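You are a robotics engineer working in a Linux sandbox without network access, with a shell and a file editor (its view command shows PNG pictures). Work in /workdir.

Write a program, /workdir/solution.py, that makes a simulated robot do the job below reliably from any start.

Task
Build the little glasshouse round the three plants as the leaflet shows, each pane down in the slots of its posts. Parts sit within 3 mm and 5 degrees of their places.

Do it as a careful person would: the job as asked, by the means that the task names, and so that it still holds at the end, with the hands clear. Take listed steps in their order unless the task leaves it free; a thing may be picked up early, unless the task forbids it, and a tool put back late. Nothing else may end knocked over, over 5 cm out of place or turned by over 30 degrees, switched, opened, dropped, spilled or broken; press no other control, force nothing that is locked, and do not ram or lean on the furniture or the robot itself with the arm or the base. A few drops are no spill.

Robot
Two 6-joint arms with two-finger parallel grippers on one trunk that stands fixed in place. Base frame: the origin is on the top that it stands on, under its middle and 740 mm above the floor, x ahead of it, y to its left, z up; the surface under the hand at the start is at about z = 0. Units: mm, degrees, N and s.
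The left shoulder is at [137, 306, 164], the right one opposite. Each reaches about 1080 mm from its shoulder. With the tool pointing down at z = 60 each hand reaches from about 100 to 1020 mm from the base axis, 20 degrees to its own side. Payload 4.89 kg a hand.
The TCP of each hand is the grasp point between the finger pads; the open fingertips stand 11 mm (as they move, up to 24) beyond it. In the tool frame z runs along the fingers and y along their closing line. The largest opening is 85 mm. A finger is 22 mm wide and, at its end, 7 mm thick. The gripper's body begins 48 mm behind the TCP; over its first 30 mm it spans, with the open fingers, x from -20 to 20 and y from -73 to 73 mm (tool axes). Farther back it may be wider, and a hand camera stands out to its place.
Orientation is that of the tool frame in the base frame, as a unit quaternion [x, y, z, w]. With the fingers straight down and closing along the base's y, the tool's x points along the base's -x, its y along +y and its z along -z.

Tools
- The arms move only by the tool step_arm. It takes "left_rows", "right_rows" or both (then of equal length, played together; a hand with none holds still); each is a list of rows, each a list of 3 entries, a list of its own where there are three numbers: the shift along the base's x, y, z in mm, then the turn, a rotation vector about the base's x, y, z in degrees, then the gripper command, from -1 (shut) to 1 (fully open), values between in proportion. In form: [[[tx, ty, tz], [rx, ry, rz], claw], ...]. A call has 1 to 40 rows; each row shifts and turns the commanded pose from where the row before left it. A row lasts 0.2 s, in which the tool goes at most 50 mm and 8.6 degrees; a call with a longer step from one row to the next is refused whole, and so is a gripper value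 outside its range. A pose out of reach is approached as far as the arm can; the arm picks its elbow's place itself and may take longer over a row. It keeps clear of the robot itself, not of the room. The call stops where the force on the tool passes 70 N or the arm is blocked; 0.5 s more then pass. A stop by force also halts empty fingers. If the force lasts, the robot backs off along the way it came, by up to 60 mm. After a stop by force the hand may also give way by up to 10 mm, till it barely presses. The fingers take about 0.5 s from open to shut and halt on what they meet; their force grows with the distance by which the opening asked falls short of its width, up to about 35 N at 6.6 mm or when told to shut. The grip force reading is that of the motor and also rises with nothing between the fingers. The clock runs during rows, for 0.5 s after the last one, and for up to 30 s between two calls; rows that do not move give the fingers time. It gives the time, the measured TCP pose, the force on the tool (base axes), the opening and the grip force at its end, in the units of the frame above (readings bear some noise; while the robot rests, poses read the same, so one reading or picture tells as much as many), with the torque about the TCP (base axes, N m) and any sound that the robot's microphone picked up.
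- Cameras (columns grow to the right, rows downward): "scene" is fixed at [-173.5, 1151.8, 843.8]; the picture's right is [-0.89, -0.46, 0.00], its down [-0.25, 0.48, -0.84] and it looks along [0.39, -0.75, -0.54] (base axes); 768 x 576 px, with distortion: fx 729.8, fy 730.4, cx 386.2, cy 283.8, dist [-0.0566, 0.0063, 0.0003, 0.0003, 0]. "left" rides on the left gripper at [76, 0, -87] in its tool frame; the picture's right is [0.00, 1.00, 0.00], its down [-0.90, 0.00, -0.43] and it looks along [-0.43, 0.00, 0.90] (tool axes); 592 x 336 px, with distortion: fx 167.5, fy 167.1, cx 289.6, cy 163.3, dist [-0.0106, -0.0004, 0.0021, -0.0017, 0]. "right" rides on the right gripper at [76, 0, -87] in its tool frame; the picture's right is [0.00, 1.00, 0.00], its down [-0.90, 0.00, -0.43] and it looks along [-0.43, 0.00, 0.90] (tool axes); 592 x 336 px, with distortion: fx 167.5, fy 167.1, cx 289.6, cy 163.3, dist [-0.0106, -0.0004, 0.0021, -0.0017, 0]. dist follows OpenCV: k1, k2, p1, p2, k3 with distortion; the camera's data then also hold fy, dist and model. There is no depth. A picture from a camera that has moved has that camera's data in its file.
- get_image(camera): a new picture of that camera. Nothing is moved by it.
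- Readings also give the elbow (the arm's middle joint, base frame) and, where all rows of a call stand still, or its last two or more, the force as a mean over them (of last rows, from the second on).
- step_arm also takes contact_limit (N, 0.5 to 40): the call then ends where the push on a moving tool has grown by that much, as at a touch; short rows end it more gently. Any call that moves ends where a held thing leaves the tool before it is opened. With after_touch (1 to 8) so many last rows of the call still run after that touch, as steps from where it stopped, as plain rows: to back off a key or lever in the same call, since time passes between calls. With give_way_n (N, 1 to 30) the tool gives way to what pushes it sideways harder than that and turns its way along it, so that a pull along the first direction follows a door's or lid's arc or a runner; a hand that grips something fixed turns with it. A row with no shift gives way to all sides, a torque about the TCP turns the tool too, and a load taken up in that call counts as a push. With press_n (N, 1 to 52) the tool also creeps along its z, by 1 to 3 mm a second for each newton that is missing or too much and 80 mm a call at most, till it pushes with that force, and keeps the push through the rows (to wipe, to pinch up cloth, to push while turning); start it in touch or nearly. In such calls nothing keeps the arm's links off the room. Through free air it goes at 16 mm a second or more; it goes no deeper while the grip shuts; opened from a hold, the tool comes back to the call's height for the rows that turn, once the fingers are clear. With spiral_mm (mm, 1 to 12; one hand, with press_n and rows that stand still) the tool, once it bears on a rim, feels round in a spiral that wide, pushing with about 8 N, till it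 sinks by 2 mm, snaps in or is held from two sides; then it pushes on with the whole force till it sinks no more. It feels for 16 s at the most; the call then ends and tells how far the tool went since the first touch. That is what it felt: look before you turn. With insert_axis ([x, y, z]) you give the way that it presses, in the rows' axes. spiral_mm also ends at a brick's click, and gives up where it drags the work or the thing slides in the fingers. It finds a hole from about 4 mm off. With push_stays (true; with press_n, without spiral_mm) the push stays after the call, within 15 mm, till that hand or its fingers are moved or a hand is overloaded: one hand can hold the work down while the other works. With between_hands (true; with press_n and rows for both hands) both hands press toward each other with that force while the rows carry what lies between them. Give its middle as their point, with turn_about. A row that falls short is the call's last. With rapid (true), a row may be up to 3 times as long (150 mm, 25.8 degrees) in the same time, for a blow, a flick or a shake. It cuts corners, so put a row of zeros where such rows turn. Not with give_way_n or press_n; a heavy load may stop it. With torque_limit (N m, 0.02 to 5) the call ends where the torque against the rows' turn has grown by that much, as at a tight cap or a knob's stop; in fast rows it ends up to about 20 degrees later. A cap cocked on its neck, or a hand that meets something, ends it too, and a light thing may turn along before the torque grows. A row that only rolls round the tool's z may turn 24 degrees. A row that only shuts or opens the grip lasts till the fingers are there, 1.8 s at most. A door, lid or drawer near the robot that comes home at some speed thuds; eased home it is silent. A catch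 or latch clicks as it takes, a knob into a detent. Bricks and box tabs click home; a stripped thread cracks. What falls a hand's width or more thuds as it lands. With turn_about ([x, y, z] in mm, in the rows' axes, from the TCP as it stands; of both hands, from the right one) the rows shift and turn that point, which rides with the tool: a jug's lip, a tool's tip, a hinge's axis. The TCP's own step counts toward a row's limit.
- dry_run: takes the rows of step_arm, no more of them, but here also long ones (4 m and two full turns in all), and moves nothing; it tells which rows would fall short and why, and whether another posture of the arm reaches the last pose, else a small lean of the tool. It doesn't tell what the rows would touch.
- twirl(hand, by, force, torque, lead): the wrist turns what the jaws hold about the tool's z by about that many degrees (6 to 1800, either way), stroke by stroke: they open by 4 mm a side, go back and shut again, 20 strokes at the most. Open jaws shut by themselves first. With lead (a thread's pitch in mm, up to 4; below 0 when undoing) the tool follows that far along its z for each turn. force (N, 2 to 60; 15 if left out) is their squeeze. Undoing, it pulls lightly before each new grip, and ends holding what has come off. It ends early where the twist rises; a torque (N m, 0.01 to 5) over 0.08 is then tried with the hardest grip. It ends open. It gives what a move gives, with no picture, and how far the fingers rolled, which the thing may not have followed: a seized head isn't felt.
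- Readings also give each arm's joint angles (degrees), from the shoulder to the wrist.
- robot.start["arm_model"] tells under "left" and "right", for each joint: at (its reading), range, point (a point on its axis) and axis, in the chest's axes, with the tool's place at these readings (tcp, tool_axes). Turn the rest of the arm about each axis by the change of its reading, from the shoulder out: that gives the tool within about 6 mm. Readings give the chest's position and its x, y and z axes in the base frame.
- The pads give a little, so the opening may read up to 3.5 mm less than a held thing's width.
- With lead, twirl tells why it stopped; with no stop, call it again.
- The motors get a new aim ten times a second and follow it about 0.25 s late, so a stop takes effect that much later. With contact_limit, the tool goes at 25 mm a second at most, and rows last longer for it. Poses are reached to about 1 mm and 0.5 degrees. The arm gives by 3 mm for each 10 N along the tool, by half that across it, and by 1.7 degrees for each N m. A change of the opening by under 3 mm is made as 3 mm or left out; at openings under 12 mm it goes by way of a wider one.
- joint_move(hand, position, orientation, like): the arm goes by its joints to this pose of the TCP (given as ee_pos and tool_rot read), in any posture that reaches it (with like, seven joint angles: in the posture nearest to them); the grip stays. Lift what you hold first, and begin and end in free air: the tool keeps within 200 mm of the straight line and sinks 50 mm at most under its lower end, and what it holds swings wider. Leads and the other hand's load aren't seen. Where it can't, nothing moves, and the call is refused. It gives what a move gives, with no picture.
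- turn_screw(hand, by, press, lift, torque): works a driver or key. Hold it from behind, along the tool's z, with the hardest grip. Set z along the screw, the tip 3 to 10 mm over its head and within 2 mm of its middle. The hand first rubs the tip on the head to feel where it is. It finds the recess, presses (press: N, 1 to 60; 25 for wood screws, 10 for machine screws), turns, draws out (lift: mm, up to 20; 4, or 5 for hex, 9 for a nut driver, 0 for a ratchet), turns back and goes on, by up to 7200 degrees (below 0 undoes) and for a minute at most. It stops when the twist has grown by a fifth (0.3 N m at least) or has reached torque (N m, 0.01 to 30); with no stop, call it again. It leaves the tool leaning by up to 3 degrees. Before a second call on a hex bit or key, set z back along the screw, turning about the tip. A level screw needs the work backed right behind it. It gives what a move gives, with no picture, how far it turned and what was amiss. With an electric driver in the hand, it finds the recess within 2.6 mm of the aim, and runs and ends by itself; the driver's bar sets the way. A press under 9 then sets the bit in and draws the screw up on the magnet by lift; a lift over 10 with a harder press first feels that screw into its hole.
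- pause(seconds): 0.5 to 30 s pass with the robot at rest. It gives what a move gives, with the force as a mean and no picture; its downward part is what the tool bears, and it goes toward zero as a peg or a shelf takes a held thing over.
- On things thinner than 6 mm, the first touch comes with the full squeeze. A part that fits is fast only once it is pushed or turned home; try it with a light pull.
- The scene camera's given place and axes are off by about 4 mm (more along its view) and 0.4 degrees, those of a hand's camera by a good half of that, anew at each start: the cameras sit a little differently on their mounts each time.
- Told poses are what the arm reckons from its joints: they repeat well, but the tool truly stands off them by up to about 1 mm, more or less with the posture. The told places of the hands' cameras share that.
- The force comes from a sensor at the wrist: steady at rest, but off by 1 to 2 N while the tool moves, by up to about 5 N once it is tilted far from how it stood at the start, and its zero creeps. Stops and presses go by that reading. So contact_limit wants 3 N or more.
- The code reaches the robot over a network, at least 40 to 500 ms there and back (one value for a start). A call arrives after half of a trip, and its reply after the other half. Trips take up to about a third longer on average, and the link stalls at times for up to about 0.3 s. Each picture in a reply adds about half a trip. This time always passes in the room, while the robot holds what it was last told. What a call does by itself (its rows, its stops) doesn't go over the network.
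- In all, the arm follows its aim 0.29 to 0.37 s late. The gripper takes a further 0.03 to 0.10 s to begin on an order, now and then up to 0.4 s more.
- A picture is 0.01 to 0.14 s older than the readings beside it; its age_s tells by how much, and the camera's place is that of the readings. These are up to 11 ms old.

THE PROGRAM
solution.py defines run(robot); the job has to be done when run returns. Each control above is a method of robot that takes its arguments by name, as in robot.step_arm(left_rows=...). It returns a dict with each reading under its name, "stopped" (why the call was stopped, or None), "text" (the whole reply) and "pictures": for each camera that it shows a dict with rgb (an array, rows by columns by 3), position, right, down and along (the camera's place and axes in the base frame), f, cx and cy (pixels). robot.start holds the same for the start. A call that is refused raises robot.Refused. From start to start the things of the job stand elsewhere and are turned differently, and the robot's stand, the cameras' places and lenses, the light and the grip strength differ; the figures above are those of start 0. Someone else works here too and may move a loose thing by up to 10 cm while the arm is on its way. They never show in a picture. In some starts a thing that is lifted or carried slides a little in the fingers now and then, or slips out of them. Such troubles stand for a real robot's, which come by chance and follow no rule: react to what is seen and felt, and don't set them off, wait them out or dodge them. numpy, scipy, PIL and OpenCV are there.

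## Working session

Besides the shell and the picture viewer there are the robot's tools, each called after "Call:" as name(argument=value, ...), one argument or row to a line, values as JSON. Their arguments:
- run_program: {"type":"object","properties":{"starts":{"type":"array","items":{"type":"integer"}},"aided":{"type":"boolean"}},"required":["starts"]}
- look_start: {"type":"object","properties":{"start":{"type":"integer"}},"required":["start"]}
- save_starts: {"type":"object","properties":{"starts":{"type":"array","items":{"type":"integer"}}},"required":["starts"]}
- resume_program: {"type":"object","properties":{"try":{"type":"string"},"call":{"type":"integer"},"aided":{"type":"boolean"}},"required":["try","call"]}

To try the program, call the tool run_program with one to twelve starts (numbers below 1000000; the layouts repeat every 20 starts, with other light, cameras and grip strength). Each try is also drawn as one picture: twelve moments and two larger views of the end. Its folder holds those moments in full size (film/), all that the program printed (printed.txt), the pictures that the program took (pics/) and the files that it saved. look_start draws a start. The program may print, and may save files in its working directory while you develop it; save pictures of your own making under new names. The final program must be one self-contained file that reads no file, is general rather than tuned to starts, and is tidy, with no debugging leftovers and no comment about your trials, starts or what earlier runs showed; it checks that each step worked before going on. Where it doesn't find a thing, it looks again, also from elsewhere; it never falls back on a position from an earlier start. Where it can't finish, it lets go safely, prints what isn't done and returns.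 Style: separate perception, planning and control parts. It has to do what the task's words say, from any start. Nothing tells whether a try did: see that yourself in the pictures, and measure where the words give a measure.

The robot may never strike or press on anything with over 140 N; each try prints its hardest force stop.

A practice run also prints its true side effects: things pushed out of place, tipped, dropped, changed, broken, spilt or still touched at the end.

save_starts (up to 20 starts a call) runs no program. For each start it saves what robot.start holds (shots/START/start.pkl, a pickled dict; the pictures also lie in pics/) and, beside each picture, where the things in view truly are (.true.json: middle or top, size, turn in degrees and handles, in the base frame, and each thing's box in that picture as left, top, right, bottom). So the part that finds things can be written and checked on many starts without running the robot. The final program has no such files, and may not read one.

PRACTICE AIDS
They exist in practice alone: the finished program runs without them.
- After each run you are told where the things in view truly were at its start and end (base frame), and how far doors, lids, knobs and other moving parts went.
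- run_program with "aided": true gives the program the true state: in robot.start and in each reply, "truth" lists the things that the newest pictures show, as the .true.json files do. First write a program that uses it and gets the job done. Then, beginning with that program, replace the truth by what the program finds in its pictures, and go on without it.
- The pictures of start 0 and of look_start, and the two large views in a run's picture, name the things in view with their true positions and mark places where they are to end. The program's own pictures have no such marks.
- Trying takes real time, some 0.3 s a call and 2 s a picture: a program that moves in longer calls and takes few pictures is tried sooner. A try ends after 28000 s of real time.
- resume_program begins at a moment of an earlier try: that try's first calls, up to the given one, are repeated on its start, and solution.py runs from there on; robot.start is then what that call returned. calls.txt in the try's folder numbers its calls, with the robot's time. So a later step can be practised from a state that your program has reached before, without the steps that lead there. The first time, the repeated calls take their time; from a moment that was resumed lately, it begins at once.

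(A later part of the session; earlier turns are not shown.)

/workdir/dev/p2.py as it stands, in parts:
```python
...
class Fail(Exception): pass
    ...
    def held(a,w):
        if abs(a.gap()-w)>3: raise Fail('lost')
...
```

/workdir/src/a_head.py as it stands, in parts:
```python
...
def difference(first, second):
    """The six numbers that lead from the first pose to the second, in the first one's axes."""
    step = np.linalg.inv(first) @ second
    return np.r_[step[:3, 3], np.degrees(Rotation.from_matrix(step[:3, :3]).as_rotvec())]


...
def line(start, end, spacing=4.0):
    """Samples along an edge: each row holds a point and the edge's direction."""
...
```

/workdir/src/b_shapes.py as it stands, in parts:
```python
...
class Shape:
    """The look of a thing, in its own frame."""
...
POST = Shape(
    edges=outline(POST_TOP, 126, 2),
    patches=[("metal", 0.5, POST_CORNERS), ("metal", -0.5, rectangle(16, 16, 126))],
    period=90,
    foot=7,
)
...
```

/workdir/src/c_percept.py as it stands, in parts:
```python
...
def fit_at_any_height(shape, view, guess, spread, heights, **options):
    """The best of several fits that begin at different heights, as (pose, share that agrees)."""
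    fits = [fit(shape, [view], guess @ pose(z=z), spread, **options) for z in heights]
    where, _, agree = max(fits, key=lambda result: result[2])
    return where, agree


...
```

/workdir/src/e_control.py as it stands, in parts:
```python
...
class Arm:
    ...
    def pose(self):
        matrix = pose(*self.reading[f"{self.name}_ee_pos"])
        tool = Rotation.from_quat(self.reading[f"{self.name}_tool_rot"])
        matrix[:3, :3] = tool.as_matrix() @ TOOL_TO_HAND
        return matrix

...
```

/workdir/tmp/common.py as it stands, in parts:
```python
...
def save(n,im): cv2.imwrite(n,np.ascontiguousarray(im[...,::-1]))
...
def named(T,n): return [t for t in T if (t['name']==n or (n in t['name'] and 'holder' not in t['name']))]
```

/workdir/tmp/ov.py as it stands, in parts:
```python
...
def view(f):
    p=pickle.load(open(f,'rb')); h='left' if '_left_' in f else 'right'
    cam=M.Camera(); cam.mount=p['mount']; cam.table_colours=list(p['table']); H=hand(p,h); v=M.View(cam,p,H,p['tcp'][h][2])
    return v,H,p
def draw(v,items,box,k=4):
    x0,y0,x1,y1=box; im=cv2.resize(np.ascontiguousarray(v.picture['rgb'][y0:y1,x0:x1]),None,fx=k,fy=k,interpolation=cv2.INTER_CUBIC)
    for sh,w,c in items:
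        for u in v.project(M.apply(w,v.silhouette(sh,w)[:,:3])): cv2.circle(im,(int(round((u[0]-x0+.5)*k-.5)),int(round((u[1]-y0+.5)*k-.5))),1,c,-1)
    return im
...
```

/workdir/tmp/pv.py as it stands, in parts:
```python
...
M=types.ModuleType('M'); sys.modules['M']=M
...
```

```bash
cd /workdir && cat src/f_job.py; cat dev/hooks.py dev/stats.py; cat mk.sh tmp/lg.sh tmp/ov.py tmp/pv.py tmp/ed.py
```

```text
# ======================================================================================
# The job
# ======================================================================================

TRIES_PER_STEP = 8
SHIFT_AND_TURN = (5, 5, 0, 0, 0, 15)  # the spread of a fit that follows a search


@dataclass(eq=False)
class Load:
    """A part in the fingers."""

    part: Part
    in_hand: np.ndarray  # its pose in the hand's frame
    source: np.ndarray  # where it was taken from

    def hand_for(self, where):
        return where @ np.linalg.inv(self.in_hand)


class Builder:
    """Works through the steps with one arm, while the other one waits out of the way."""

    def __init__(self, robot):
        self.arm, self.spare = Arm(robot, "left"), Arm(robot, "right")
        self.steps = list(STEPS)  # still to do
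        self.done = []
        self.plinth = None
        self.leaflet = None
        self.loose = []
        self.load = None
        self.surveys = 0

    def build(self):
        self.retry(self.clear_the_way)
        self.retry(self.survey)
        while self.steps:
            self.retry(self.do_step)

    def retry(self, action):
        for _ in range(TRIES_PER_STEP):
            try:
                return action()
            except Setback as setback:
                print(f"Setback: {setback}.")
                self.free_the_hand()
        raise Setback("there were too many setbacks")

    def do_step(self):
        step = self.steps[0]
        item, grip, place = self.choose_transfer(step)
        self.pick_up(item, grip)
        self.set_down(self.carry(step, place))
        self.let_go()
        self.inspect(step)
        self.done.append(self.steps.pop(0))

    # ---- arms ----

    def clear_the_way(self):
        for arm in (self.arm, self.spare):
            arm.move(at_height(arm.pose, 340))
        self.arm.move(survey_poses(again=False)[0])
        self.spare.park()

    def change_arms(self):
        self.arm.park()
        self.arm, self.spare = self.spare, self.arm
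        self.arm.unpark()
        if not self.arm.camera.calibrated:
            self.calibrate([])
        self.overlook(self.steps[0].guide)

    # ---- finding things ----

    def survey(self):
        """Looks over the whole work area and notes where everything stands."""
        if self.arm.name != "left":
            self.change_arms()
        self.arm.set_opening(WIDE_OPEN)
        poses = survey_poses(again=self.surveys % 2)
        self.surveys += 1
        if self.arm.pose[2, 3] < 300:
            self.arm.travel(poses[0])
        views = []
        for hand in poses:
            self.arm.move(hand)
            views.append(self.arm.look())
        self.leaflet = search(LEAFLET, views, WORK_AREA, 5, yaws=range(-30, 31, 2))[0][1]
        if not self.arm.camera.calibrated:
            score, self.plinth = search(PLINTH, views, WORK_AREA, 5)[0]
            if score < 1.3:
                raise Setback("the plinth is not in sight")
            self.calibrate(views)
        self.note_loose_parts(views)

    def calibrate(self, survey_views):
        """Measures the plinth and the camera's mount together, from four sides."""
        arm, views = self.arm, []
        leaflet = apply(self.leaflet, LEAFLET_FACE)
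        for options in calibration_poses(arm.reach, self.plinth):
            for hand in options:
                way = [*arm.reach.route(arm.pose, hand), hand]
                free = clearance(hand, WIDE_OPEN, leaflet) > 15
                if free and abs(arm.reach.wrist_turn(hand)) < WRIST_RANGE and arm.can_follow(way):
                    arm.move(*way)
                    views.append(arm.look())
                    break
        if len(views) < 2:
            raise Setback("the plinth cannot be looked at from two sides")
        _, guess = search(PLINTH, views, around(self.plinth, 120), 2, yaws=self.plinth_yaws())[0]
        plinth, mount, agree = fit(PLINTH, views, guess, SHIFT_AND_TURN, MOUNT_SPREAD, (4, 3, 2, 1.5))
        if agree < 0.4:
            raise Setback("the plinth's edges do not show clearly")
        arm.camera.mount = mount
        if survey_views:
            plinth = nameplate_side(views + survey_views, plinth)
            if plinth is None:
                raise Setback("the plinth's nameplate is not in sight")
        self.plinth, arm.camera.calibrated = plinth, True

    def plinth_yaws(self):
        return yaw_of(self.plinth) + np.arange(-60, 61, 1.5)

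    def note_loose_parts(self, views):
        self.loose = []
        needed = Counter(step.part for step in self.steps)
        for part in sorted(needed, key=lambda part: -len(part.top)):
            count, found = needed[part], search(part.shape, views, WORK_AREA, 2)
            for score, where in found:
                if count and score > 0.6 * part.least_score and not self.is_taken(where):
                    self.loose.append(Item(part, where))
                    count -= 1

    def is_taken(self, where, but=None):
        """Whether another known thing stands at this spot."""
        tops = [item.top() for item in self.loose if item is not but]
        points = np.vstack([apply(self.plinth, PLINTH_TOP), *tops])
        return np.linalg.norm(points[:, :2] - where[:2, 3], axis=1).min() < 12

    def sight(self, item):
        """Looks for an item at and round its last place; returns how far it was off."""
        part, view = item.part, self.arm.look()
        found = search(part.shape, [view], around(item.pose, 130), 1.5, foot=item.pose[2, 3])
        here = [w for score, w in found if score > 0.6 * part.least_score and distance(w, item.pose) < 12]
        here += [w for score, w in found if score > part.least_score and not self.is_taken(w, but=item)]
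        if not here:
            self.loose.remove(item)
            raise Setback(f"the {part.name} is not where it was")
        spread = SHIFT_AND_TURN if part.shape.period else (5, 5, 0, 0, 0, 0)
        where, _, _ = fit(part.shape, [view], min(here, key=lambda w: distance(w, item.pose)), spread)
        turn = wrap(yaw_of(where) - yaw_of(item.pose), part.shape.period) if part.shape.period else 0
        moved = distance(where, item.pose) + abs(turn)
        item.pose = pose(*where[:3, 3], yaw_of(item.pose) + turn)
        return moved

    def find_plinth(self, view, guide):
        """Measures the plinth again; returns whether it showed."""
        found = search(PLINTH, [view], around(self.plinth, 120), 4, yaws=self.plinth_yaws())
        guesses = [self.plinth] + [where for score, where in found[:1] if score > 1.4]
        fits = [fit(guide, [view], guess, (2, 2, 0, 0, 0, 1)) for guess in guesses]
        where, _, agree = max(fits, key=lambda result: result[2])
        if agree > 0.4:
            self.plinth = where
        return agree > 0.4

    def overlook(self, guide, height=220):
        """Looks down on the middle of the plinth and measures it; returns the view."""
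        arm = self.arm
        yaws = (yaw_of(arm.pose), arm.reach.heading(self.plinth))
        for offset, yaw in itertools.product((40, 0, -40), yaws):
            hand = pose(*self.plinth[:2, 3], height, yaw) @ pose(x=offset)
            way = [*arm.reach.route(arm.pose, hand), hand]
            if abs(arm.reach.wrist_turn(hand)) < WRIST_RANGE and arm.can_follow(way):
                arm.move(*way)
                arm.set_opening(WIDE_OPEN)
                view = arm.look()
                if self.find_plinth(view, guide):
                    return view
        raise Setback("the plinth does not show from above")

    # ---- fetching ----

    def obstacles(self, but):
        placed = [Item(step.part, self.plinth @ step.place) for step in self.done]
        tops = [item.top() for item in placed + self.loose if item is not but]
        return np.vstack([apply(self.leaflet, LEAFLET_FACE), *tops])

    def choose_transfer(self, step):
        """An item for this step, the grip on it and its place, within reach of the working arm."""
        if not any(item.part is step.part for item in self.loose):
            self.survey()
        item = next((item for item in self.loose if item.part is step.part), None)
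        if item is None:
            raise Setback(f"no {step.part.name} is in sight")
        for change in (False, True):
            if change:
                self.change_arms()
            arm, others = self.arm, self.obstacles(but=item)
            everything = np.vstack([others, apply(self.plinth, PLINTH_TOP)])
            place = self.plinth @ step.place
            for source, grip, target in transfers(arm.reach, item, place, everything, others):
                pick, put = source @ grip, target @ grip
                way = [*arm.reach.route(arm.pose, pick), pick, *arm.reach.route(pick, put), put]
                if arm.can_follow(way):
                    item.pose = source
                    return item, grip, np.linalg.inv(self.plinth) @ target
        raise Setback(f"neither arm reaches the {step.part.name}")

    def pick_up(self, item, grip):
        arm, part = self.arm, item.part
        arm.travel(item.pose @ grip)
        arm.set_opening(WIDE_OPEN)
        if self.sight(item) > 20:
            raise Setback(f"the {part.name} has been moved")
        arm.set_opening(part.opening)
        arm.move(pose(z=60) @ item.pose @ grip)
        if self.sight(item) > 7:
            raise Setback(f"the {part.name} has been moved")
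        hand = item.pose @ grip
        arm.align(pose(z=60) @ hand)
        if arm.lower(hand[2, 3], force=6, stride=5):
            raise Setback(f"the fingers met something on their way to the {part.name}")
        arm.align(hand)
        arm.set_opening(part.closing)
        if not arm.holds(part):
            arm.set_opening(part.opening)
            raise Setback(f"the fingers did not close on the {part.name}")

        self.load = Load(part, np.linalg.inv(grip), item.pose)
        self.measure_load(arm.look(), (1.5, 1, 0, 0, 0, 1))
        self.loose.remove(item)
        arm.move(pose(z=25) @ arm.pose, stride=10)

    def measure_load(self, view, spread):
        """Finds how the part sits in the fingers."""
        arm, load = self.arm, self.load
        if not arm.holds(load.part):
            raise Setback(f"the {load.part.name} has slipped out")
        guess, masked = arm.pose @ load.in_hand, load.part.shape is not POST
        heights = (0, -4, -8, -12) if spread[2] else (0,)
        where, agree = fit_at_any_height(load.part.shape, view, guess, spread, heights, masked=masked)
        if agree > 0.3:
            load.in_hand = np.linalg.inv(arm.pose) @ where

    # ---- placing ----

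    def carry(self, step, place):
        """Brings the load to just above its place; returns that place as it was seen from there."""
        arm, load, part = self.arm, self.load, self.load.part
        arm.travel(load.hand_for(self.plinth @ place))
        may_tilt = any(part.play[3:5])
        if may_tilt:
            self.measure_load(arm.look(), part.play)
        arm.move(pose(z=part.entry + 22) @ load.hand_for(self.plinth @ place))
        view = arm.look()
        self.measure_load(view, part.play)
        if not may_tilt and part.shape.period:
            self.find_plinth(view, step.guide)
        return self.plinth @ place

    def set_down(self, where):
        """Lowers the load by touch until it is all the way down in its seat."""
        arm, part = self.arm, self.load.part
        hand = self.load.hand_for(where)
        arm.move(pose(z=part.entry + 22) @ hand)
        arm.align(pose(z=part.entry + 22) @ hand)
        seat = hand[2, 3]
        for attempt in range(5):
            touched = arm.lower(seat - 8, part.push)
            if not arm.holds(part):
                raise Setback(f"the {part.name} has slipped out")
            if not touched:
                raise Setback(f"the {part.name} met nothing at its place")
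            height = arm.pose[2, 3] - seat
            if height < 2 or (attempt > 0 and height < min(part.entry / 2, 12)):
                return
            if attempt == 0 and height < part.entry - 1.5:
                arm.press(2 * part.push)
            else:
                arm.press(part.push + 2, spiral_mm=3)
        raise Setback(f"the {part.name} does not go into its seat")

    def let_go(self):
        part, self.load = self.load.part, None
        self.arm.set_opening(part.opening)
        self.arm.move(pose(z=50) @ self.arm.pose, stride=20)

    def inspect(self, step):
        """Checks from above that the part has stayed in its place."""
        part, place = step.part, self.plinth @ step.place
        top = apply(place, part.top)[:, 2].max()
        view = self.overlook(step.guide, height=max(180, top + 85))
        place = self.plinth @ step.place
        spread, heights = ((1, 1, 5, 0, 0, 2), (0, 6, 12)) if part.shape.period else ((2, 2, 0, 0, 0, 0), (0,))
        where, agree = fit_at_any_height(part.shape, view, place, spread, heights)
        self.last_inspection = (agree, difference(place, where))

    def free_the_hand(self):
        """After a setback, puts a part that is still held back where it came from."""
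        if self.load is None:
            return
        arm, load = self.arm, self.load
        if arm.holds(load.part):
            try:
                arm.travel(load.hand_for(load.source))
                self.set_down(load.source)
            except Setback:
                arm.lower(25, force=5)
        self.loose.append(Item(load.part, load.source))
        self.let_go()


def run(robot):
    builder = Builder(robot)
    try:
        builder.build()
    except (Setback, robot.Refused) as reason:
        print(f"Stopped, because {reason}.")
        print("Not done: " + ", ".join(step.part.name for step in builder.steps) + ".")
    else:
        print("The glasshouse is built.")

# ---------------- development logging (not part of the final program) ----------------
import pickle, time
class D: truth=None; n=0; b=None; tag='x'; log=None; save=True
def _log(*a):
    print(*a,file=D.log,flush=True)
class Proxy:
    def __init__(s,r): s.r=r; s.start=r.start; s.Refused=r.Refused
    def step_arm(s,**kw):
        rep=s.r.step_arm(**kw); h='left' if 'left_rows' in kw else 'right'
        if rep.get('truth'): D.truth=rep['truth']
        opt={k:v for k,v in kw.items() if 'rows' not in k}
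        if opt or rep['stopped']: _log('    call',h[0],'t',rep['clock'],opt,rep[h+'_ee_pos'],'F',rep[h+'_wrist_force'],'M',rep[h+'_moment'],'gap',rep[h+'_finger_gap'],(rep['stopped'] or '')[:90],[(k,v) for k,v in rep.items() if not k.startswith(('left','right','chest')) and k not in('stopped','text','clock','truth','pictures')] or '')
        return rep
    def dry_run(s,**kw):
        rep=s.r.dry_run(**kw); bad=[(k,str(v)[:150]) for k,v in rep.items() if 'short' in k]
        if bad: _log('    dry',len(list(kw.values())[0]),bad)
        return rep
    def get_image(s,camera):
        rep=s.r.get_image(camera=camera); D.truth=rep.get('truth')
        p=dict(rep['pictures'][camera]); p['truth']=D.truth
        p['tcp']={a.name:(a.pose[:3,3],a.pose[:3,:3]@TOOL_TO_HAND,a.gap) for a in(D.b.arm,D.b.spare)}
        p['mount']=D.b.arm.camera.mount; p['plinth']=D.b.plinth; p['step']=len(D.b.done); p['table']=D.b.arm.camera.table_colours[:]
        p['in_hand']=D.b.load.in_hand if D.b.load else None
        if D.save: pickle.dump(p,open('x%03d_%s_%02d%s.pkl'%(D.n,camera,len(D.b.done),D.tag),'wb'))
        D.n+=1
        return rep
NAMES={'white pot':'houseleek','yellow pot':'small spiky','blue pot':'small red','eaves frame':'eaves'}
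def _true(name,near):
    L=[t for t in D.truth or [] if NAMES.get(name,name) in t['name'] and 'holder' not in t['name']]
    return min(L,key=lambda t:np.hypot(*(np.array(t['centre'][:2])-near[:2,3]))) if L else None
def _r(v): return np.round(v,1).tolist()
def _wrap(name,before=None,after=None,tag=None):
    f=getattr(Builder,name)
    def g(self,*a,**k):
        old=D.tag; D.tag=tag or old
        if before: before(self,*a,**k)
        try: r=f(self,*a,**k)
        except Setback as e:
            if name=='do_step': _log('  SETBACK',e)
            raise
        finally: D.tag=old
        if after: after(self,r,*a,**k)
        return r
    setattr(Builder,name,g)
def _err(name,w,per):
    t=_true(name,w)
    if not t: return None
    return _r([*(w[:2,3]-t['centre'][:2]),wrap(yaw_of(w)-t['yaw'],per) if per else 0])
def _pre_set(b,where):
    pl=_true('plinth',where)
    if pl: D.pl=pl
    part=b.load.part; est=b.arm.pose@b.load.in_hand; t=_true(part.name,est)
    if t and hasattr(D,'pl'):
        P=pose(*D.pl['centre'][:2],0,D.pl['yaw']); tp=P@np.linalg.inv(b.plinth)@where
        T=pose(*t['centre'][:2],t['foot_top_z'][0],t['yaw']); T=where@np.linalg.inv(est)@T
        e=difference(tp,T); per=part.shape.period
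        _log('  AIM',part.name,'err',_r(e[:3]),_r(wrap(e[5],per)) if per else 0,'tilt',t['tilt'],'in_hand',_r(difference(np.eye(4),b.load.in_hand)))
def _post_inspect(b,r,step):
    w=b.plinth@step.place; t=_true(step.part.name,w); pl=_true('plinth',w); s=''
    if t and pl:
        tp=pose(*pl['centre'][:2],0,pl['yaw'])@step.place; e=difference(tp,pose(*t['centre'][:2],t['foot_top_z'][0],t['yaw'])); per=step.part.shape.period
        s='true %s %s tilt %s'%(_r(e[:3]),_r(wrap(e[5],per)) if per else 0,t['tilt'])
    _log('  DONE',step.part.name,s)
_wrap('do_step',before=lambda b:_log('STEP',len(b.done),b.steps[0].part.name,b.arm.name,'t',b.arm.reading['clock']))
_wrap('survey',tag='survey',after=lambda b,r:_log('  survey',[(i.part.name[:6],_r(i.pose[:2,3])) for i in b.loose],'leaflet',_r(b.leaflet[:2,3])))
_wrap('calibrate',tag='cal',after=lambda b,r,v:_log('  cal',b.arm.name,_r(b.arm.camera.mount),'plinth',_r(b.plinth[:2,3]),round(yaw_of(b.plinth)),'err',_err('plinth',b.plinth,360)))
_wrap('sight',tag='sight',after=lambda b,r,i:_log('  sight moved %.1f err'%r,_err(i.part.name,i.pose,i.part.shape.period)))
_wrap('pick_up',tag='grip'); _wrap('carry',tag='held'); _wrap('change_arms',before=lambda b:_log('  CHANGE ARMS'))
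_wrap('set_down',before=_pre_set); _wrap('inspect',tag='done',after=_post_inspect)
_fit=fit_at_any_height
def fit_at_any_height(shape,view,guess,*a,**k):
    w,ag=_fit(shape,view,guess,*a,**k); _log('  fit',D.tag,'agree %.2f'%ag,_r(difference(guess,w))); return w,ag
_fp=Builder.find_plinth
def _find_plinth(b,*a,**k):
    old=b.plinth; r=_fp(b,*a,**k); _log('  plinth',D.tag,r,_r(difference(old,b.plinth)[[0,1,5]]),'err',_err('plinth',b.plinth,360)); return r
Builder.find_plinth=_find_plinth
_init=Builder.__init__
def _i(b,robot): _init(b,robot); D.b=b
Builder.__init__=_i
_run=run
def run(robot):
    D.log=open('log.txt','w'); t=time.process_time()
    _run(Proxy(robot)); _log('END t',D.b.arm.reading['clock'],'cpu %.0f'%(time.process_time()-t),'pictures',D.n)

class Stop(Exception): pass
_fh=Builder.free_the_hand
def _free(b):
    lost=b.load is not None and not b.arm.holds(b.load.part); load=b.load; at=b.arm.pose
    _fh(b)
    if lost:
        D.tag='lost'; b.arm.set_opening(85); b.arm.travel(load.hand_for(load.source)); b.arm.look()
        L=[t for t in D.truth if NAMES.get(load.part.name,load.part.name) in t['name'] and 'holder' not in t['name']]
        odd=[t for t in L if t['tilt']>8]
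        print('LOST',load.part.name,'hand',_r(at[:3,3]),'from',_r(load.source[:2,3]),[(t['centre'],t['tilt']) for t in odd or L])
        if odd or not L:
            for h in survey_poses(False): b.arm.move(h); b.arm.look()
            raise Setback('dev stop')
Builder.free_the_hand=_free
#!/bin/bash
cd /workdir
if [ "$1" = final ]; then cat src/[a-z]_*.py > solution.py; else cat src/[a-z]_*.py dev/hooks.py $2 > solution.py; fi
python -c "import solution" && wc -l solution.py
#!/bin/bash
# compact log view
sed -E "s/stopped in row [0-9]+ \((left|right) hand\): the force on the tool changed.*/TOUCH/; s/stopped in row [0-9]+ \((left|right) hand\): //; s/\[\('stopped.*//; s/'contact_limit': //; s/ M \[[^]]*\]//; s/-0\.0/0/g; s/0\.0([],])/0\1/g; s/, / /g" /workdir/runs/$1/log.txt | cut -c1-${2:-150}
# overlay of in-hand model on saved pictures: ov.py out shape files...
from pv import *
def view(f):
    p=pickle.load(open(f,'rb')); h='left' if '_left_' in f else 'right'
    cam=M.Camera(); cam.mount=p['mount']; cam.table_colours=list(p['table']); H=hand(p,h); v=M.View(cam,p,H,p['tcp'][h][2])
    return v,H,p
def draw(v,items,box,k=4):
    x0,y0,x1,y1=box; im=cv2.resize(np.ascontiguousarray(v.picture['rgb'][y0:y1,x0:x1]),None,fx=k,fy=k,interpolation=cv2.INTER_CUBIC)
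    for sh,w,c in items:
        for u in v.project(M.apply(w,v.silhouette(sh,w)[:,:3])): cv2.circle(im,(int(round((u[0]-x0+.5)*k-.5)),int(round((u[1]-y0+.5)*k-.5))),1,c,-1)
    return im
if __name__=='__main__':
    sh=getattr(M,sys.argv[1]); T=[]
    for f in sys.argv[2:]:
        v,H,p=view(f); T.append(draw(v,[(sh,H@p['in_hand'],(255,0,0))] if p['in_hand'] is not None else [],(240,40,340,260)))
    save('/workdir/tmp/m.png',np.hstack(T))
import sys,time,types; sys.path.insert(0,'/workdir/tmp')
from common import *
M=types.ModuleType('M'); sys.modules['M']=M
exec(compile(''.join(open(f).read() for f in sorted(glob.glob('/workdir/src/[a-z]_*.py'))),'main','exec'),M.__dict__)
def hand(p,h='left'):
    H=np.eye(4); H[:3,:3]=p['tcp'][h][1]@np.diag([-1,1,-1]); H[:3,3]=p['tcp'][h][0]; return H
def views(cam,P,h='left'): 
    for p in P: M.View(cam,p,hand(p,h),p['tcp'][h][2])
    return [M.View(cam,p,hand(p,h),p['tcp'][h][2]) for p in P]
def err(T,t,per,off=(0,0)):
    return np.r_[T[:2,3]-t['centre'][:2]-off,M.wrap(M.yaw_of(T)-t['yaw'],per) if per else 0]
def sub(p,a,b):
    p='/workdir/'+p; s=open(p).read(); assert s.count(a)>=1,(p,a); open(p,'w').write(s.replace(a,b))
def between(p,a,b,new):
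    p='/workdir/'+p; s=open(p).read(); i=s.index(a); j=s.index(b,i) if b else len(s); open(p,'w').write(s[:i]+new+s[j:])
```

```bash
cd /workdir && ls runs; tmp/lg.sh 013_start20 130 | head -170
```

```text
002_start1
003_start3
004_start1
005_start3
006_start0
006_start1
006_start2
006_start4
006_start5
006_start7
007_start18
008_start20
008_start21
008_start22
008_start23
008_start24
008_start25
008_start26
008_start27
008_start28
008_start29
009_start30
009_start31
009_start32
009_start33
009_start34
009_start35
009_start36
009_start37
009_start38
009_start39
010_start20
010_start21
011_start20
011_start22
011_start23
011_start24
011_start25
011_start26
012_start20
013_start20
013_start22
013_start23
013_start24
  cal left [-0.4 -0.9 -2.2 0.1 0.1 -0.1] plinth [213.0 101.1] -67 err [0 0.1 0]
  survey [('roof' [496.0 -188.0]) ('eaves ' [248.0 -244.0]) ('white ' [422.0 74.0]) ('yellow' [518.0 134.0]) ('blue p' [494.0 218.
STEP 0 white pot left t 53.8
  sight moved 1.7 err [0.7 0.6 0]
  sight moved 0.6 err [1.0 1.1 0]
    call l t 82.7 {6} [423.7 76.6 42.1] F [-0.3 0.4 0.6] gap 62.4  
  fit grip agree 0.47 [0 0.6 0 0 0 0]
  fit held agree 0.58 [0 0 0 0 0 0]
  AIM white pot err [-0.5 -1.2 -0.1] 0 tilt 0 in_hand [0 0.6 -42.0 0 0 0]
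    call l t 105.1 {7} [191.8 148.7 48.3] F [-0.2 -0.1 1.8] gap 43.7 TOUCH
  plinth done True [-0.2 0.3 0] err [0.2 0.4 0.1]
  fit done agree 1.00 [-1.0 -0.8 0 0 0 0]
  DONE white pot true [-0.8 -1.5 0] 0 tilt 0
STEP 1 yellow pot left t 113.2
  sight moved 1.9 err [0.6 -2.2 0]
  sight moved 1.5 err [1.0 -0.8 0]
    call l t 130.9 {6} [516.2 134.3 42.1] F [0 0.3 0.9] gap 62.4  
  fit grip agree 0.47 [-0.8 0.4 0 0 0 0]
  fit held agree 0.47 [0 0.3 0 0 0 0]
  AIM yellow pot err [-0.9 0.1 0.1] 0 tilt 0 in_hand [-0.8 0.6 -42.0 0 0 0]
    call l t 157.4 {7} [212.5 100.2 48.0] F [1.2 -0.4 1.3] gap 43.2 TOUCH
  plinth done True [0 -0.3 0] err [0 0.2 0]
  fit done agree 0.31 [0.4 0.1 0 0 0 0]
  DONE yellow pot true [-0.4 -0.9 0] 0 tilt 0
STEP 2 blue pot left t 165.1
  sight moved 2.4 err [0.7 1.0 0]
  sight moved 1.3 err [-0.5 0.5 0]
    call l t 185.5 {6} [491.2 219.6 42.5] F [1.3 0.1 1.0] gap 61.9  
  fit grip agree 0.40 [-0.6 -0.2 0 0 0 0]
  fit held agree 0.25 [0 0 0 0 0 0]
  AIM blue pot err [-1.0 -0.2 -1.2] 0 tilt 0 in_hand [-0.6 -0.2 -42.0 0 0 0]
    call l t 205.2 {7} [233.6 52.4 48.8] F [0.7 0.3 1.5] gap 43.2 TOUCH
  plinth done True [0.1 0.1 0.1] err [0.1 0.2 0.1]
  fit done agree 0.72 [0.9 -0.2 0 0 0 0]
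  DONE blue pot true [0 -0.3 0] 0 tilt 0
STEP 3 corner post left t 212.9
  sight moved 1.1 err [0.4 0.5 0.4]
  sight moved 0.1 err [0.3 0.5 0.4]
    call l t 230.6 {6} [499.0 301.4 108.2] F [0.5 0.5 1.2] gap 40.3  
  fit grip agree 0.79 [0.4 0.4 0 0 0 0]
  fit held agree 0.62 [0 0 0.1 0 0 -0.2]
  plinth held True [0.2 -0.2 -0.1] err [0 -0.1 0]
  AIM corner post err [-0.7 0.2 -0.2] 0.4 tilt 0 in_hand [0.4 0.4 -100.9 0 0 -0.2]
    call l t 253.5 {10} [129.5 157.2 107.6] F [0.3 0.4 1.6] gap 20.0 TOUCH
  plinth done True [-0.3 0.2 0.1] err [0.1 0.3 0.1]
  fit done agree 1.00 [-0.4 0.1 0.9 0 0 0.3]
  DONE corner post true [-0.3 -0.1 0] 0 tilt 0
STEP 4 corner post left t 261.2
  sight moved 2.0 err [-0.5 0.8 0.5]
  sight moved 0.6 err [-0.9 0.8 0.7]
    call l t 279.5 {6} [497.9 351.7 108.4] F [-0.1 0.4 1.1] gap 40.0  
  fit grip agree 0.75 [0.7 0.3 0 0 0 -0.4]
  fit held agree 0.67 [0 0.2 -0.1 0 0 0]
  plinth held True [-0.8 -0.2 0] err [-0.4 1.0 0.1]
  AIM corner post err [-1.3 1.0 0.9] 0.4 tilt 0 in_hand [0.7 0.5 -101.1 0 0 -0.4]
    call l t 307.1 {10} [195.4 1.2 106.6] F [1.0 1.1 1.8] gap 20.0 TOUCH
  plinth done True [0.8 0.1 -0.1] err [0 0.3 0]
  fit done agree 0.58 [0 0 1.8 0 0 0.8]
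  DONE corner post true [0 -0.6 0] 0 tilt 0
STEP 5 corner post left t 315.0
  sight moved 0.9 err [-0.1 0.4 0.3]
  sight moved 0.1 err [-0.2 0.4 0.3]
    call l t 333.3 {6} [498.0 452.0 107.9] F [-0.1 0.1 1.1] gap 40.0  
  fit grip agree 0.77 [-0.8 0.1 0 0 0 -1.1]
  fit held agree 0.67 [0 0.2 0 0 0 0]
  plinth held True [-0.4 0 0] err [-0.2 0.6 0]
  AIM corner post err [0.7 0.1 -0.9] 0.9 tilt 0 in_hand [-0.8 0.3 -101.0 0 0 -1.1]
    call l t 356.7 {10} [298.0 44.6 123.1] F [0.3 0.3 1.6] gap 20.0 TOUCH
    call l t 358.6 {'press_n': 20} [298.2 44.5 123.0] F [-2.4 3.5 19.3] gap 20.0  
    call l t 361.0 {10} [297.4 45.2 107.7] F [-0.1 0.6 2.1] gap 20.0 TOUCH
  plinth done True [0.3 0.1 0] err [0.1 0.4 0]
  fit done agree 0.50 [-0.4 0.1 0.1 0 0 0.4]
  DONE corner post true [-0.6 0.4 0] 1.0 tilt 0
STEP 6 corner post left t 368.9
  sight moved 1.4 err [-0.8 1.5 -0.4]
  sight moved 3.1 err [-0.3 0.7 -2.6]
    call l t 386.3 {6} [498.5 401.8 108.1] F [0.6 0 1.6] gap 40.3  
  fit grip agree 0.56 [1.7 0.6 0 0 0 -0.3]
  fit held agree 0.73 [0 -0.1 0.4 0 0 0]
  plinth held True [0.3 -0.1 0.1] err [0.1 0 0.1]
  AIM corner post err [-1.4 0 -0.8] 0.0 tilt 0 in_hand [1.7 0.5 -100.6 0 0 -0.3]
    call l t 412.1 {10} [229.3 200.5 106.9] F [0.7 1.1 2.2] gap 20.0 TOUCH
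  plinth done True [0 0.1 -0.1] err [0.2 0.1 0]
  fit done agree 0.98 [-0.1 -0.5 0.5 0 0 0.1]
  DONE corner post true [-0.4 -0.3 0] 0.0 tilt 0
STEP 7 long pane left t 419.6
  sight moved 0.8 err [1.4 0.7 -0.5]
  sight moved 0.9 err [0.9 0.5 -0.2]
    call l t 436.2 {6} [424.3 369.2 95.8] F [1.0 0.4 1.6] gap 14.3  
  fit grip agree 0.67 [-0.7 0.3 0 0 0 -0.1]
  fit held agree 0.81 [0 0 0 0 0 -0.1]
  plinth held True [-0.4 -0.4 0] err [-0.3 0.3 0]
  AIM long pane err [-0.9 -1.2 -0.1] 0.1 tilt 0 in_hand [-0.7 0.3 -90 0 0 -0.2]
    call l t 469.1 {6} [163.0 78.6 163.8] F [-0.2 0.9 0.9] gap 3.9  
    call l t 475.5 {6} [163.1 78.4 113.6] F [-0.4 0 2.0] gap 3.9 TOUCH
  plinth done True [0 0.4 -0.1] err [0.1 0.5 0]
  fit done agree 0.65 [0.1 0.3 -1.7 0 0 -0.2]
  DONE long pane true [-0.2 0.8 0] 0.0 tilt 0
STEP 8 long pane left t 483.0
  sight moved 1.5 err [0.9 1.3 -0.5]
  sight moved 1.0 err [0.3 0.7 -0.3]
    call l t 505.9 {6} [382.5 371.0 96.0] F [-0.2 0.2 1.3] gap 14.0  
  fit grip agree 0.69 [0 -0.1 0 0 0 -0.5]
  fit held agree 0.86 [0 0.5 0 0 0 0.2]
  plinth held True [-0.2 -0.3 0] err [-0.3 0.5 -0.1]
  AIM long pane err [-1.0 -0.5 -0.8] 0.6 tilt 0 in_hand [0 0.3 -90 0 0 -0.3]
    call l t 538.1 {6} [263.0 122.5 164.7] F [0.2 0.5 1.1] gap 3.9  
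    call l t 544.6 {6} [263.1 122.8 115.1] F [-0.3 0.9 1.8] gap 3.9 TOUCH
  plinth done True [0.1 0.4 0.1] err [0.1 0.5 0.1]
  fit done agree 0.60 [0.1 0.2 -2.2 0 0 0.3]
  DONE long pane true [-0.7 -0.4 0] 0.0 tilt 0
STEP 9 short pane left t 552.3
  sight moved 3.7 err [2.7 0.7 -0.7]
  sight moved 1.5 err [2.1 1.6 -0.3]
    call l t 574.7 {6} [348.2 375.2 95.5] F [0.7 0.4 1.9] gap 14.0  
  fit grip agree 0.45 [0.2 -0.1 0 0 0 -0.1]
  fit held agree 0.45 [0 0.4 0 0 0 -0.1]
  plinth held True [0.4 -0.5 -0.1] err [-0.1 -0.1 -0.1]
  AIM short pane err [-1.3 -0.2 1.2] -0.3 tilt 0 in_hand [0.2 0.3 -90 0 0 -0.2]
    call l t 604.9 {6} [180.2 178.6 165.4] F [0.3 0.4 1.8] gap 3.9  
    call l t 611.5 {6} [180.3 179.1 113.4] F [0.4 0.5 3.1] gap 3.9 TOUCH
  plinth done True [-0.7 0.1 0.2] err [-0.4 0.6 0.1]
  fit done agree 0.35 [0 -0.2 4.0 0 0 0.2]
  DONE short pane true [-0.8 0.1 0] 0.0 tilt 0
STEP 10 short pane left t 619.4
  sight moved 11.5 err [4.8 1.6 -0.4]
  sight moved 2.9 err [4.4 -1.1 -0.3]
    call l t 638.5 {6} [314.0 373.2 96.0] F [-0.1 0.5 1.7] gap 14.0  
  fit grip agree 0.55 [0.7 -0.2 0 0 0 0.1]
  fit held agree 0.70 [0 0.7 0 0 0 -0.5]
  plinth held True [0 -0.1 0] err [-0.4 0.6 0.1]
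  AIM short pane err [0 1.4 -0.7] 0.6 tilt 1 in_hand [0.7 0.5 -90 0 0 -0.3]
    call l t 668.0 {6} [245.1 23.5 164.8] F [-0.7 0.6 1.6] gap 3.9  
    call l t 674.5 {6} [245.1 22.7 114.6] F [-0.1 -0.2 2.7] gap 3.9 TOUCH
  plinth done True [-0.1 0.2 0] err [-0.3 0.8 0.1]
  fit done agree 0.66 [-0.4 -0.6 -2.0 0 0 0.6]
  DONE short pane true [-0.1 0.3 0] 1.0 tilt 0
STEP 11 eaves frame left t 682.2
  sight moved 1.5 err [0.5 -0.1 -0.1]
  sight moved 0.9 err [0 0.4 -0.2]
    call l t 701.4 {6} [208.7 -206.7 26.6] F [0.1 0.3 2.1] gap 36.4  
  fit grip agree 0.73 [0.2 -0.6 0 0 0 -0.3]
  fit held agree 0.89 [-0.1 0.8 -0.3 -0.2 0.6 0.3]
  fit held agree 0.76 [0 0.4 -0.1 0.2 0 0]
  AIM eaves frame err [-1.5 -0.2 -0.4] 0.2 tilt 0 in_hand [0.1 55.6 -26.8 -0.1 0.6 0]
    call l t 728.7 {8.0} [161.7 79.6 151.0] F [-0.1 1.6 3.4] gap 12.0 TOUCH
  plinth done False [0 0 0] err [-0.3 0.8 0.1]
  plinth done True [-0.9 0.8 0.1] err [0 1.9 0.2]
  fit done agree 0.94 [0.7 -0.9 -0.5 0 0 0.1]
  DONE eaves frame true [-0.4 -0.9 0] 0.0 tilt 0
STEP 12 roof left t 739.6
  sight moved 0.8 err [0.5 -0.3 0.5]
  sight moved 0.2 err [0.7 -0.3 0.5]
    call l t 755.5 {6} [496.6 -188.1 84.4] F [-0.4 0.6 2.5] gap 40.3  
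  fit grip agree 0.68 [0.4 0.5 0 0 0 0.1]
  fit held agree 0.79 [0.4 -0.2 0.9 0.2 0.2 0]
  fit held agree 0.79 [-0.4 0.2 -0.2 0.1 0.2 0]
  AIM roof err [-2.4 0.6 -2.0] -0.2 tilt 0 in_hand [0.4 0.5 -83.3 0.3 0.4 0.1]
    call l t 773.0 {8.0} [212.4 103.3 218.0] F [-0.4 1.0 1.4] gap 14.0 TOUCH
  plinth done False [0 0 0] err [0 1.9 0.2]
  plinth done False [0 0 0] err [0 1.9 0.2]
  plinth done False [0 0 0] err [0 1.9 0.2]
  plinth done True [1.0 -0.3 0.2] err [0.2 0.8 0.3]
  fit done agree 0.64 [-1.3 0 1.2 0 0 -0.3]
  DONE roof true [-1.8 0.8 0] 0.0 tilt 0
END t 790.2 cpu 38 pictures 81
```

```bash
cd /workdir && cat tmp/common.py; ls runs/013_start24 | tr '\n' ' '; tmp/lg.sh 013_start24 130 | tail -50
```

```text
import pickle, json, numpy as np, cv2
def load(s): return pickle.load(open(f'/workdir/shots/{s}/start.pkl','rb'))
def truth(s):
    T={}
    for c in ['scene','left','right']:
        for t in json.load(open(f'/workdir/shots/{s}/pics/000_{c}.true.json'))['things']:
            T.setdefault((t['name'],tuple(t['centre'])),t)
    return list(T.values())
def proj(p,P):
    P=np.asarray(P,float); d=P-np.asarray(p['position'])
    z=d@np.asarray(p['along']); x=d@np.asarray(p['right'])/z; y=d@np.asarray(p['down'])/z
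    k1,k2,p1,p2,k3=p['dist']; r=x*x+y*y; q=1+r*(k1+r*(k2+r*k3))
    u=x*q+2*p1*x*y+p2*(r+2*x*x); v=y*q+p1*(r+2*y*y)+2*p2*x*y
    return np.stack([p['f']*u+p['cx'],p['fy']*v+p['cy']],-1)
def rz(a):
    a=np.radians(a); return np.array([[np.cos(a),-np.sin(a),0],[np.sin(a),np.cos(a),0],[0,0,1]])
def ortho(p,c,yaw,z,hx,hy,res,grid=10):
    u,v=np.meshgrid(np.arange(-hx,hx,res),np.arange(hy,-hy,-res))
    P=np.stack([u,v,u*0],-1)@rz(yaw).T+np.array([c[0],c[1],z])
    q=proj(p,P).astype(np.float32)
    im=cv2.remap(p['rgb'],q[...,0],q[...,1],cv2.INTER_CUBIC)
    if grid:
        for g in np.arange(-(hx//grid)*grid,hx,grid):
            x=int(round((g+hx)/res)); cv2.line(im,(x,0),(x,8),(255,0,0),1); cv2.putText(im,'%d'%g,(x-10,20),0,0.35,(255,0,0),1)
            for k in np.arange(-(hy//grid)*grid,hy,grid):
                y=int(round((hy-k)/res)); cv2.circle(im,(x,y),1,(255,0,0),-1)
        for k in np.arange(-(hy//grid)*grid,hy,grid):
            y=int(round((hy-k)/res)); cv2.putText(im,'%d'%k,(0,y+4),0,0.35,(255,0,0),1)
    return im
def pk(f):
    import glob
    return pickle.load(open(sorted(glob.glob(f))[0],'rb'))
def save(n,im): cv2.imwrite(n,np.ascontiguousarray(im[...,::-1]))
import glob
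def pks(f): return [pickle.load(open(g,'rb')) for g in sorted(glob.glob(f))]
def rundir(s): return sorted(glob.glob(f'/workdir/runs/00[689]_start{s}'))[-1]
def things(P):
    T={}
    for p in P:
        for t in p['truth'] or []: T.setdefault((t['name'],tuple(t['centre'])),t)
    return list(T.values())
def named(T,n): return [t for t in T if (t['name']==n or (n in t['name'] and 'holder' not in t['name']))]
calls.txt film film.png log.txt pics printed.txt solution.py x000_left_00survey.pkl x001_left_00survey.pkl x002_left_00survey.pkl x003_left_00survey.pkl x004_left_00survey.pkl x005_left_00survey.pkl x006_left_00cal.pkl x007_left_00cal.pkl x008_left_00cal.pkl x009_left_00cal.pkl x010_left_00sight.pkl x011_left_00sight.pkl x012_left_00grip.pkl x013_left_00held.pkl x014_left_00done.pkl x015_left_01sight.pkl x016_left_01sight.pkl x017_left_01grip.pkl x018_left_01held.pkl x019_left_01done.pkl x020_left_02sight.pkl x021_left_02sight.pkl x022_left_02grip.pkl x023_left_02held.pkl x024_left_02done.pkl x025_left_03sight.pkl x026_left_03sight.pkl x027_left_03grip.pkl x028_left_03held.pkl x029_left_03done.pkl x030_left_04sight.pkl x031_left_04sight.pkl x032_left_04grip.pkl x033_left_04held.pkl x034_left_04done.pkl x035_left_05sight.pkl x036_left_05sight.pkl x037_left_05grip.pkl x038_left_05held.pkl x039_left_05done.pkl x040_left_06sight.pkl x041_left_06sight.pkl x042_left_06grip.pkl x043_left_06held.pkl x044_left_06done.pkl x045_left_07sight.pkl x046_left_07sight.pkl x047_left_07grip.pkl x048_left_07held.pkl x049_left_07done.pkl x050_left_08sight.pkl x051_left_08sight.pkl x052_left_08grip.pkl x053_left_08held.pkl x054_left_08done.pkl x055_left_09sight.pkl x056_left_09sight.pkl x057_left_09grip.pkl x058_left_09held.pkl x059_left_09done.pkl x060_left_10sight.pkl x061_left_10sight.pkl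 x062_left_10grip.pkl x063_left_10held.pkl x064_left_10done.pkl x065_left_11sight.pkl x066_left_11sight.pkl x067_left_11sight.pkl x068_left_11sight.pkl x069_left_11sight.pkl x070_left_11grip.pkl x071_left_11held.pkl x072_left_11held.pkl x073_left_11done.pkl x074_left_11done.pkl x075_left_11done.pkl x076_left_11done.pkl x077_left_12sight.pkl x078_left_12sight.pkl x079_left_12grip.pkl x080_left_12held.pkl x081_left_12held.pkl x082_left_12done.pkl x083_left_12done.pkl x084_left_12done.pkl x085_left_12done.pkl x086_left_12done.pkl x087_left_12done.pkl x088_left_12survey.pkl x089_left_12survey.pkl x090_left_12survey.pkl x091_left_12survey.pkl x092_left_12survey.pkl x093_left_12survey.pkl x094_left_12sight.pkl x095_left_12survey.pkl x096_left_12survey.pkl x097_left_12survey.pkl x098_left_12survey.pkl x099_left_12survey.pkl x100_left_12survey.pkl x101_left_12sight.pkl x102_left_12survey.pkl x103_left_12survey.pkl x104_left_12survey.pkl x105_left_12survey.pkl x106_left_12survey.pkl x107_left_12survey.pkl x108_left_12sight.pkl x109_left_12survey.pkl x110_left_12survey.pkl x111_left_12survey.pkl x112_left_12survey.pkl x113_left_12survey.pkl x114_left_12survey.pkl x115_left_12sight.pkl x116_left_12survey.pkl x117_left_12survey.pkl x118_left_12survey.pkl x119_left_12survey.pkl x120_left_12survey.pkl x121_left_12survey.pkl x122_left_12sight.pkl x123_left_12survey.pkl x124_left_12survey.pkl x125_left_12survey.pkl x126_left_12survey.pkl x127_left_12survey.pkl x128_left_12survey.pkl x129_left_12sight.pkl x130_left_12survey.pkl x131_left_12survey.pkl x132_left_12survey.pkl x133_left_12survey.pkl x134_left_12survey.pkl x135_left_12survey.pkl x136_left_12sight.pkl     call l t 652.4 {6} [287.3 -341.4 27.3] F [0.5 -0.3 0.1] gap 36.3  
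  fit grip agree 0.82 [0 -0.2 0 0 0 0.3]
  fit held agree 0.24 [-1.2 -0.9 -6.4 -1.9 -0.9 0.9]
  fit held agree 0.37 [0.5 -1.1 -6.4 -2.3 -0.9 0.1]
  AIM eaves frame err [-0.6 2.7 -16.9] 0.2 tilt 9 in_hand [0.4 -56.3 -32.9 -2.3 -0.9 0.4]
    call l t 677.8 {8.0} [319.8 -91.6 157.2] F [-0.1 0 0.4] gap 12.1 TOUCH
  plinth done False [0 0 0] err [0.4 -0.2 0.1]
  plinth done False [0 0 0] err [0.4 -0.2 0.1]
  plinth done False [0 0 0] err [0.4 -0.2 0.1]
  plinth done True [0.2 0.1 0] err [0.3 -0.5 0]
  fit done agree 0.84 [-0.9 0.4 -0.2 0 0 0]
  DONE eaves frame true [-0.6 0.8 0] 0.0 tilt 0
STEP 12 roof left t 699.1
  sight moved 2.7 err [-0.6 -1.4 -0.4]
  sight moved 0.3 err [-0.5 -1.1 -0.4]
    call l t 713.9 {6} [497.2 -293.7 83.9] F [0.7 -0.6 0] gap 40.3  
  fit grip agree 0.56 [0.2 -0.1 0 0 0 0.2]
  fit held agree 0.86 [-0.3 0.1 1.7 0.3 0.2 -0.2]
  fit held agree 0.80 [-0.9 -0.3 0.1 -0.1 0.3 0]
  AIM roof err [0.7 1.2 -2.5] 0.1 tilt 0 in_hand [-1.1 -0.2 -82.2 0.1 0.5 0]
    call l t 732.7 {8.0} [274.9 -60.9 216.8] F [0.6 0.3 1.1] gap 13.9 TOUCH
  plinth done False [0 0 0] err [0.3 -0.5 0]
  plinth done False [0 0 0] err [0.3 -0.5 0]
  plinth done False [0 0 0] err [0.3 -0.5 0]
  plinth done False [0 0 0] err [0.3 -0.5 0]
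  plinth done False [0 0 0] err [0.3 -0.5 0]
  plinth done False [0 0 0] err [0.3 -0.5 0]
  SETBACK the plinth does not show from above
STEP 12 roof left t 761.4
  survey [('roof' [284.0 -244.0])] leaflet [585.0 -180]
  SETBACK the roof is not where it was
STEP 12 roof left t 788.5
  survey [('roof' [288.0 -236.0])] leaflet [585.0 -180]
  SETBACK the roof is not where it was
STEP 12 roof left t 817.6
  survey [('roof' [286.0 -242.0])] leaflet [585.0 -180]
  SETBACK the roof is not where it was
STEP 12 roof left t 846.5
  survey [('roof' [288.0 -238.0])] leaflet [585.0 -180]
  SETBACK the roof is not where it was
STEP 12 roof left t 875.0
  survey [('roof' [284.0 -244.0])] leaflet [585.0 -180]
  SETBACK the roof is not where it was
STEP 12 roof left t 904.4
  survey [('roof' [288.0 -236.0])] leaflet [585.0 -180]
  SETBACK the roof is not where it was
STEP 12 roof left t 933.3
  survey [('roof' [286.0 -240])] leaflet [585.0 -180]
  SETBACK the roof is not where it was
END t 962.8 cpu 76 pictures 137
```

```bash
cd /workdir && cat > tmp/t9.py <<'EOF'
from ov import *
import itertools
fs=[f for f in sorted(glob.glob('/workdir/runs/01[123]_start*/x*_0[3-6]held.pkl'))]
print(len(fs))
T=[]
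for f in fs:
    v,H,p=view(f)
    if p['in_hand'] is None: continue
    w=H@p['in_hand']
    t=min(named(p['truth'],'corner post'),key=lambda t:np.hypot(*(np.array(t['centre'][:2])-w[:2,3])))
    pl=named(p['truth'],'plinth')
    out=[]
    for half,tap in ((10,0),):
        foot=np.vstack([M.line((-half,-9,0),(-half,9,0),0.5)]+[M.line((-half,s*10,2),(-half,s*10,50),3) for s in(-1,1)])
        S=M.Shape(np.vstack([M.POST.edges,foot]),[],90)
        g=H@M.pose(z=-101)
        w2,ag=M.fit_at_any_height(S,v,g,(1.5,1,5,0,0,0.5),(0,-4,-8,-12),masked=False)
        tr=np.linalg.inv(H)@np.r_[t['centre'][:2],t['foot_top_z'][0],1]
        out.append((np.round(M.difference(H,w2)[:3],1),round(ag,2)))
    print(f[14:40],'old',np.round(p['in_hand'][:3,3],1),'new',out,'true',np.round(tr[:3],1),t['tilt'])
    if len(T)<8: T.append(draw(v,[(S,w2,(255,0,0))],(265,120,315,240),5))
save('/workdir/tmp/m.png',np.hstack(T))
EOF
cd tmp && python t9.py
```

```text
20
012_start20/x028_left_03he old [   0.2    0.4 -101. ] new [(array([ -1.2,   0.6, -99.8]), np.float64(0.82))] true [  -1.4    0.3 -101. ] 0
012_start20/x033_left_04he old [   1.1    0.4 -101. ] new [(array([   0.5,    0.4, -100.7]), np.float64(0.81))] true [   0.4    0.2 -101.1] 0
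012_start20/x038_left_05he old [   0.7    0.2 -101. ] new [(array([-1.000e-01,  4.000e-01, -1.001e+02]), np.float64(0.73))] true [ 2.000e-01  1.000e-01 -1.009e+02] 0
012_start20/x043_left_06he old [   1.1    0.6 -101. ] new [(array([  0.6,   0.5, -99.5]), np.float64(0.55))] true [  -0.4   -0.2 -100.9] 0
013_start20/x028_left_03he old [   0.4    0.4 -101. ] new [(array([ 1.000e-01,  7.000e-01, -1.008e+02]), np.float64(0.74))] true [  -0.3    0.7 -101.1] 0
013_start20/x033_left_04he old [   0.7    0.3 -101. ] new [(array([  -0.4,    0.6, -100.3]), np.float64(0.78))] true [  -0.8    0.5 -100.2] 0
013_start20/x038_left_05he old [-8.00e-01  1.00e-01 -1.01e+02] new [(array([-1.000e-01,  3.000e-01, -1.016e+02]), np.float64(0.72))] true [-1.000e-01 -2.000e-01 -1.019e+02] 0
013_start20/x043_left_06he old [   1.7    0.6 -101. ] new [(array([  0.7,   0.4, -99.9]), np.float64(0.62))] true [   0.3    0.4 -101.4] 0
013_start22/x028_left_03he old [ 1.00e-01  5.00e-01 -1.01e+02] new [(array([  -0.8,    0.4, -100.8]), np.float64(0.76))] true [-1.000e-01  5.000e-01 -1.012e+02] 1
013_start22/x033_left_04he old [   0.6    0.5 -101. ] new [(array([   0.9,    0.2, -101.5]), np.float64(0.8))] true [   1.2   -0.4 -100.7] 1
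013_start22/x038_left_05he old [   2.2    0.4 -101. ] new [(array([  0. ,   0.1, -99.9]), np.float64(0.69))] true [   1.3   -0.4 -100.6] 0
013_start22/x043_left_06he old [   1.4    0.6 -101. ] new [(array([ -1. ,   0.4, -99.2]), np.float64(0.68))] true [   0.2   -0.  -100.6] 0
013_start23/x035_left_03he old [ 1.00e-01  1.00e-01 -1.01e+02] new [(array([   1.7,    0.6, -104.8]), np.float64(0.78))] true [   0.8    0.6 -104.1] 0
013_start23/x040_left_04he old [ 1.00e-01  7.00e-01 -1.01e+02] new [(array([  -0.6,    0.5, -100.7]), np.float64(0.85))] true [  -0.8   -0.2 -100.7] 0
013_start23/x045_left_05he old [   0.3    0.3 -101. ] new [(array([   0.7,    0.4, -101.2]), np.float64(0.72))] true [   0.9    0.5 -101.4] 0
013_start23/x050_left_06he old [   0.3    0.8 -101. ] new [(array([  -5.2,    0.8, -105.6]), np.float64(0.67))] true [   1.1    0.7 -104.9] 0
013_start24/x028_left_03he old [   1.7    0.2 -101. ] new [(array([ 9.000e-01,  1.000e-01, -1.022e+02]), np.float64(0.88))] true [ 9.000e-01  1.000e-01 -1.029e+02] 0
013_start24/x033_left_04he old [ 4.00e-01  1.00e-01 -1.01e+02] new [(array([ 1.000e-01,  1.000e-01, -1.003e+02]), np.float64(0.85))] true [  -0.4   -0.5 -100.4] 0
013_start24/x038_left_05he old [   0.8    0.  -101. ] new [(array([-1.000e-01,  3.000e-01, -1.017e+02]), np.float64(0.7))] true [   0.3    1.  -103.6] 0
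013_start24/x043_left_06he old [  -0.2    0.  -101. ] new [(array([-1.000e-01,  1.000e-01, -1.015e+02]), np.float64(0.67))] true [  -0.2    0.4 -101.4] 0
```

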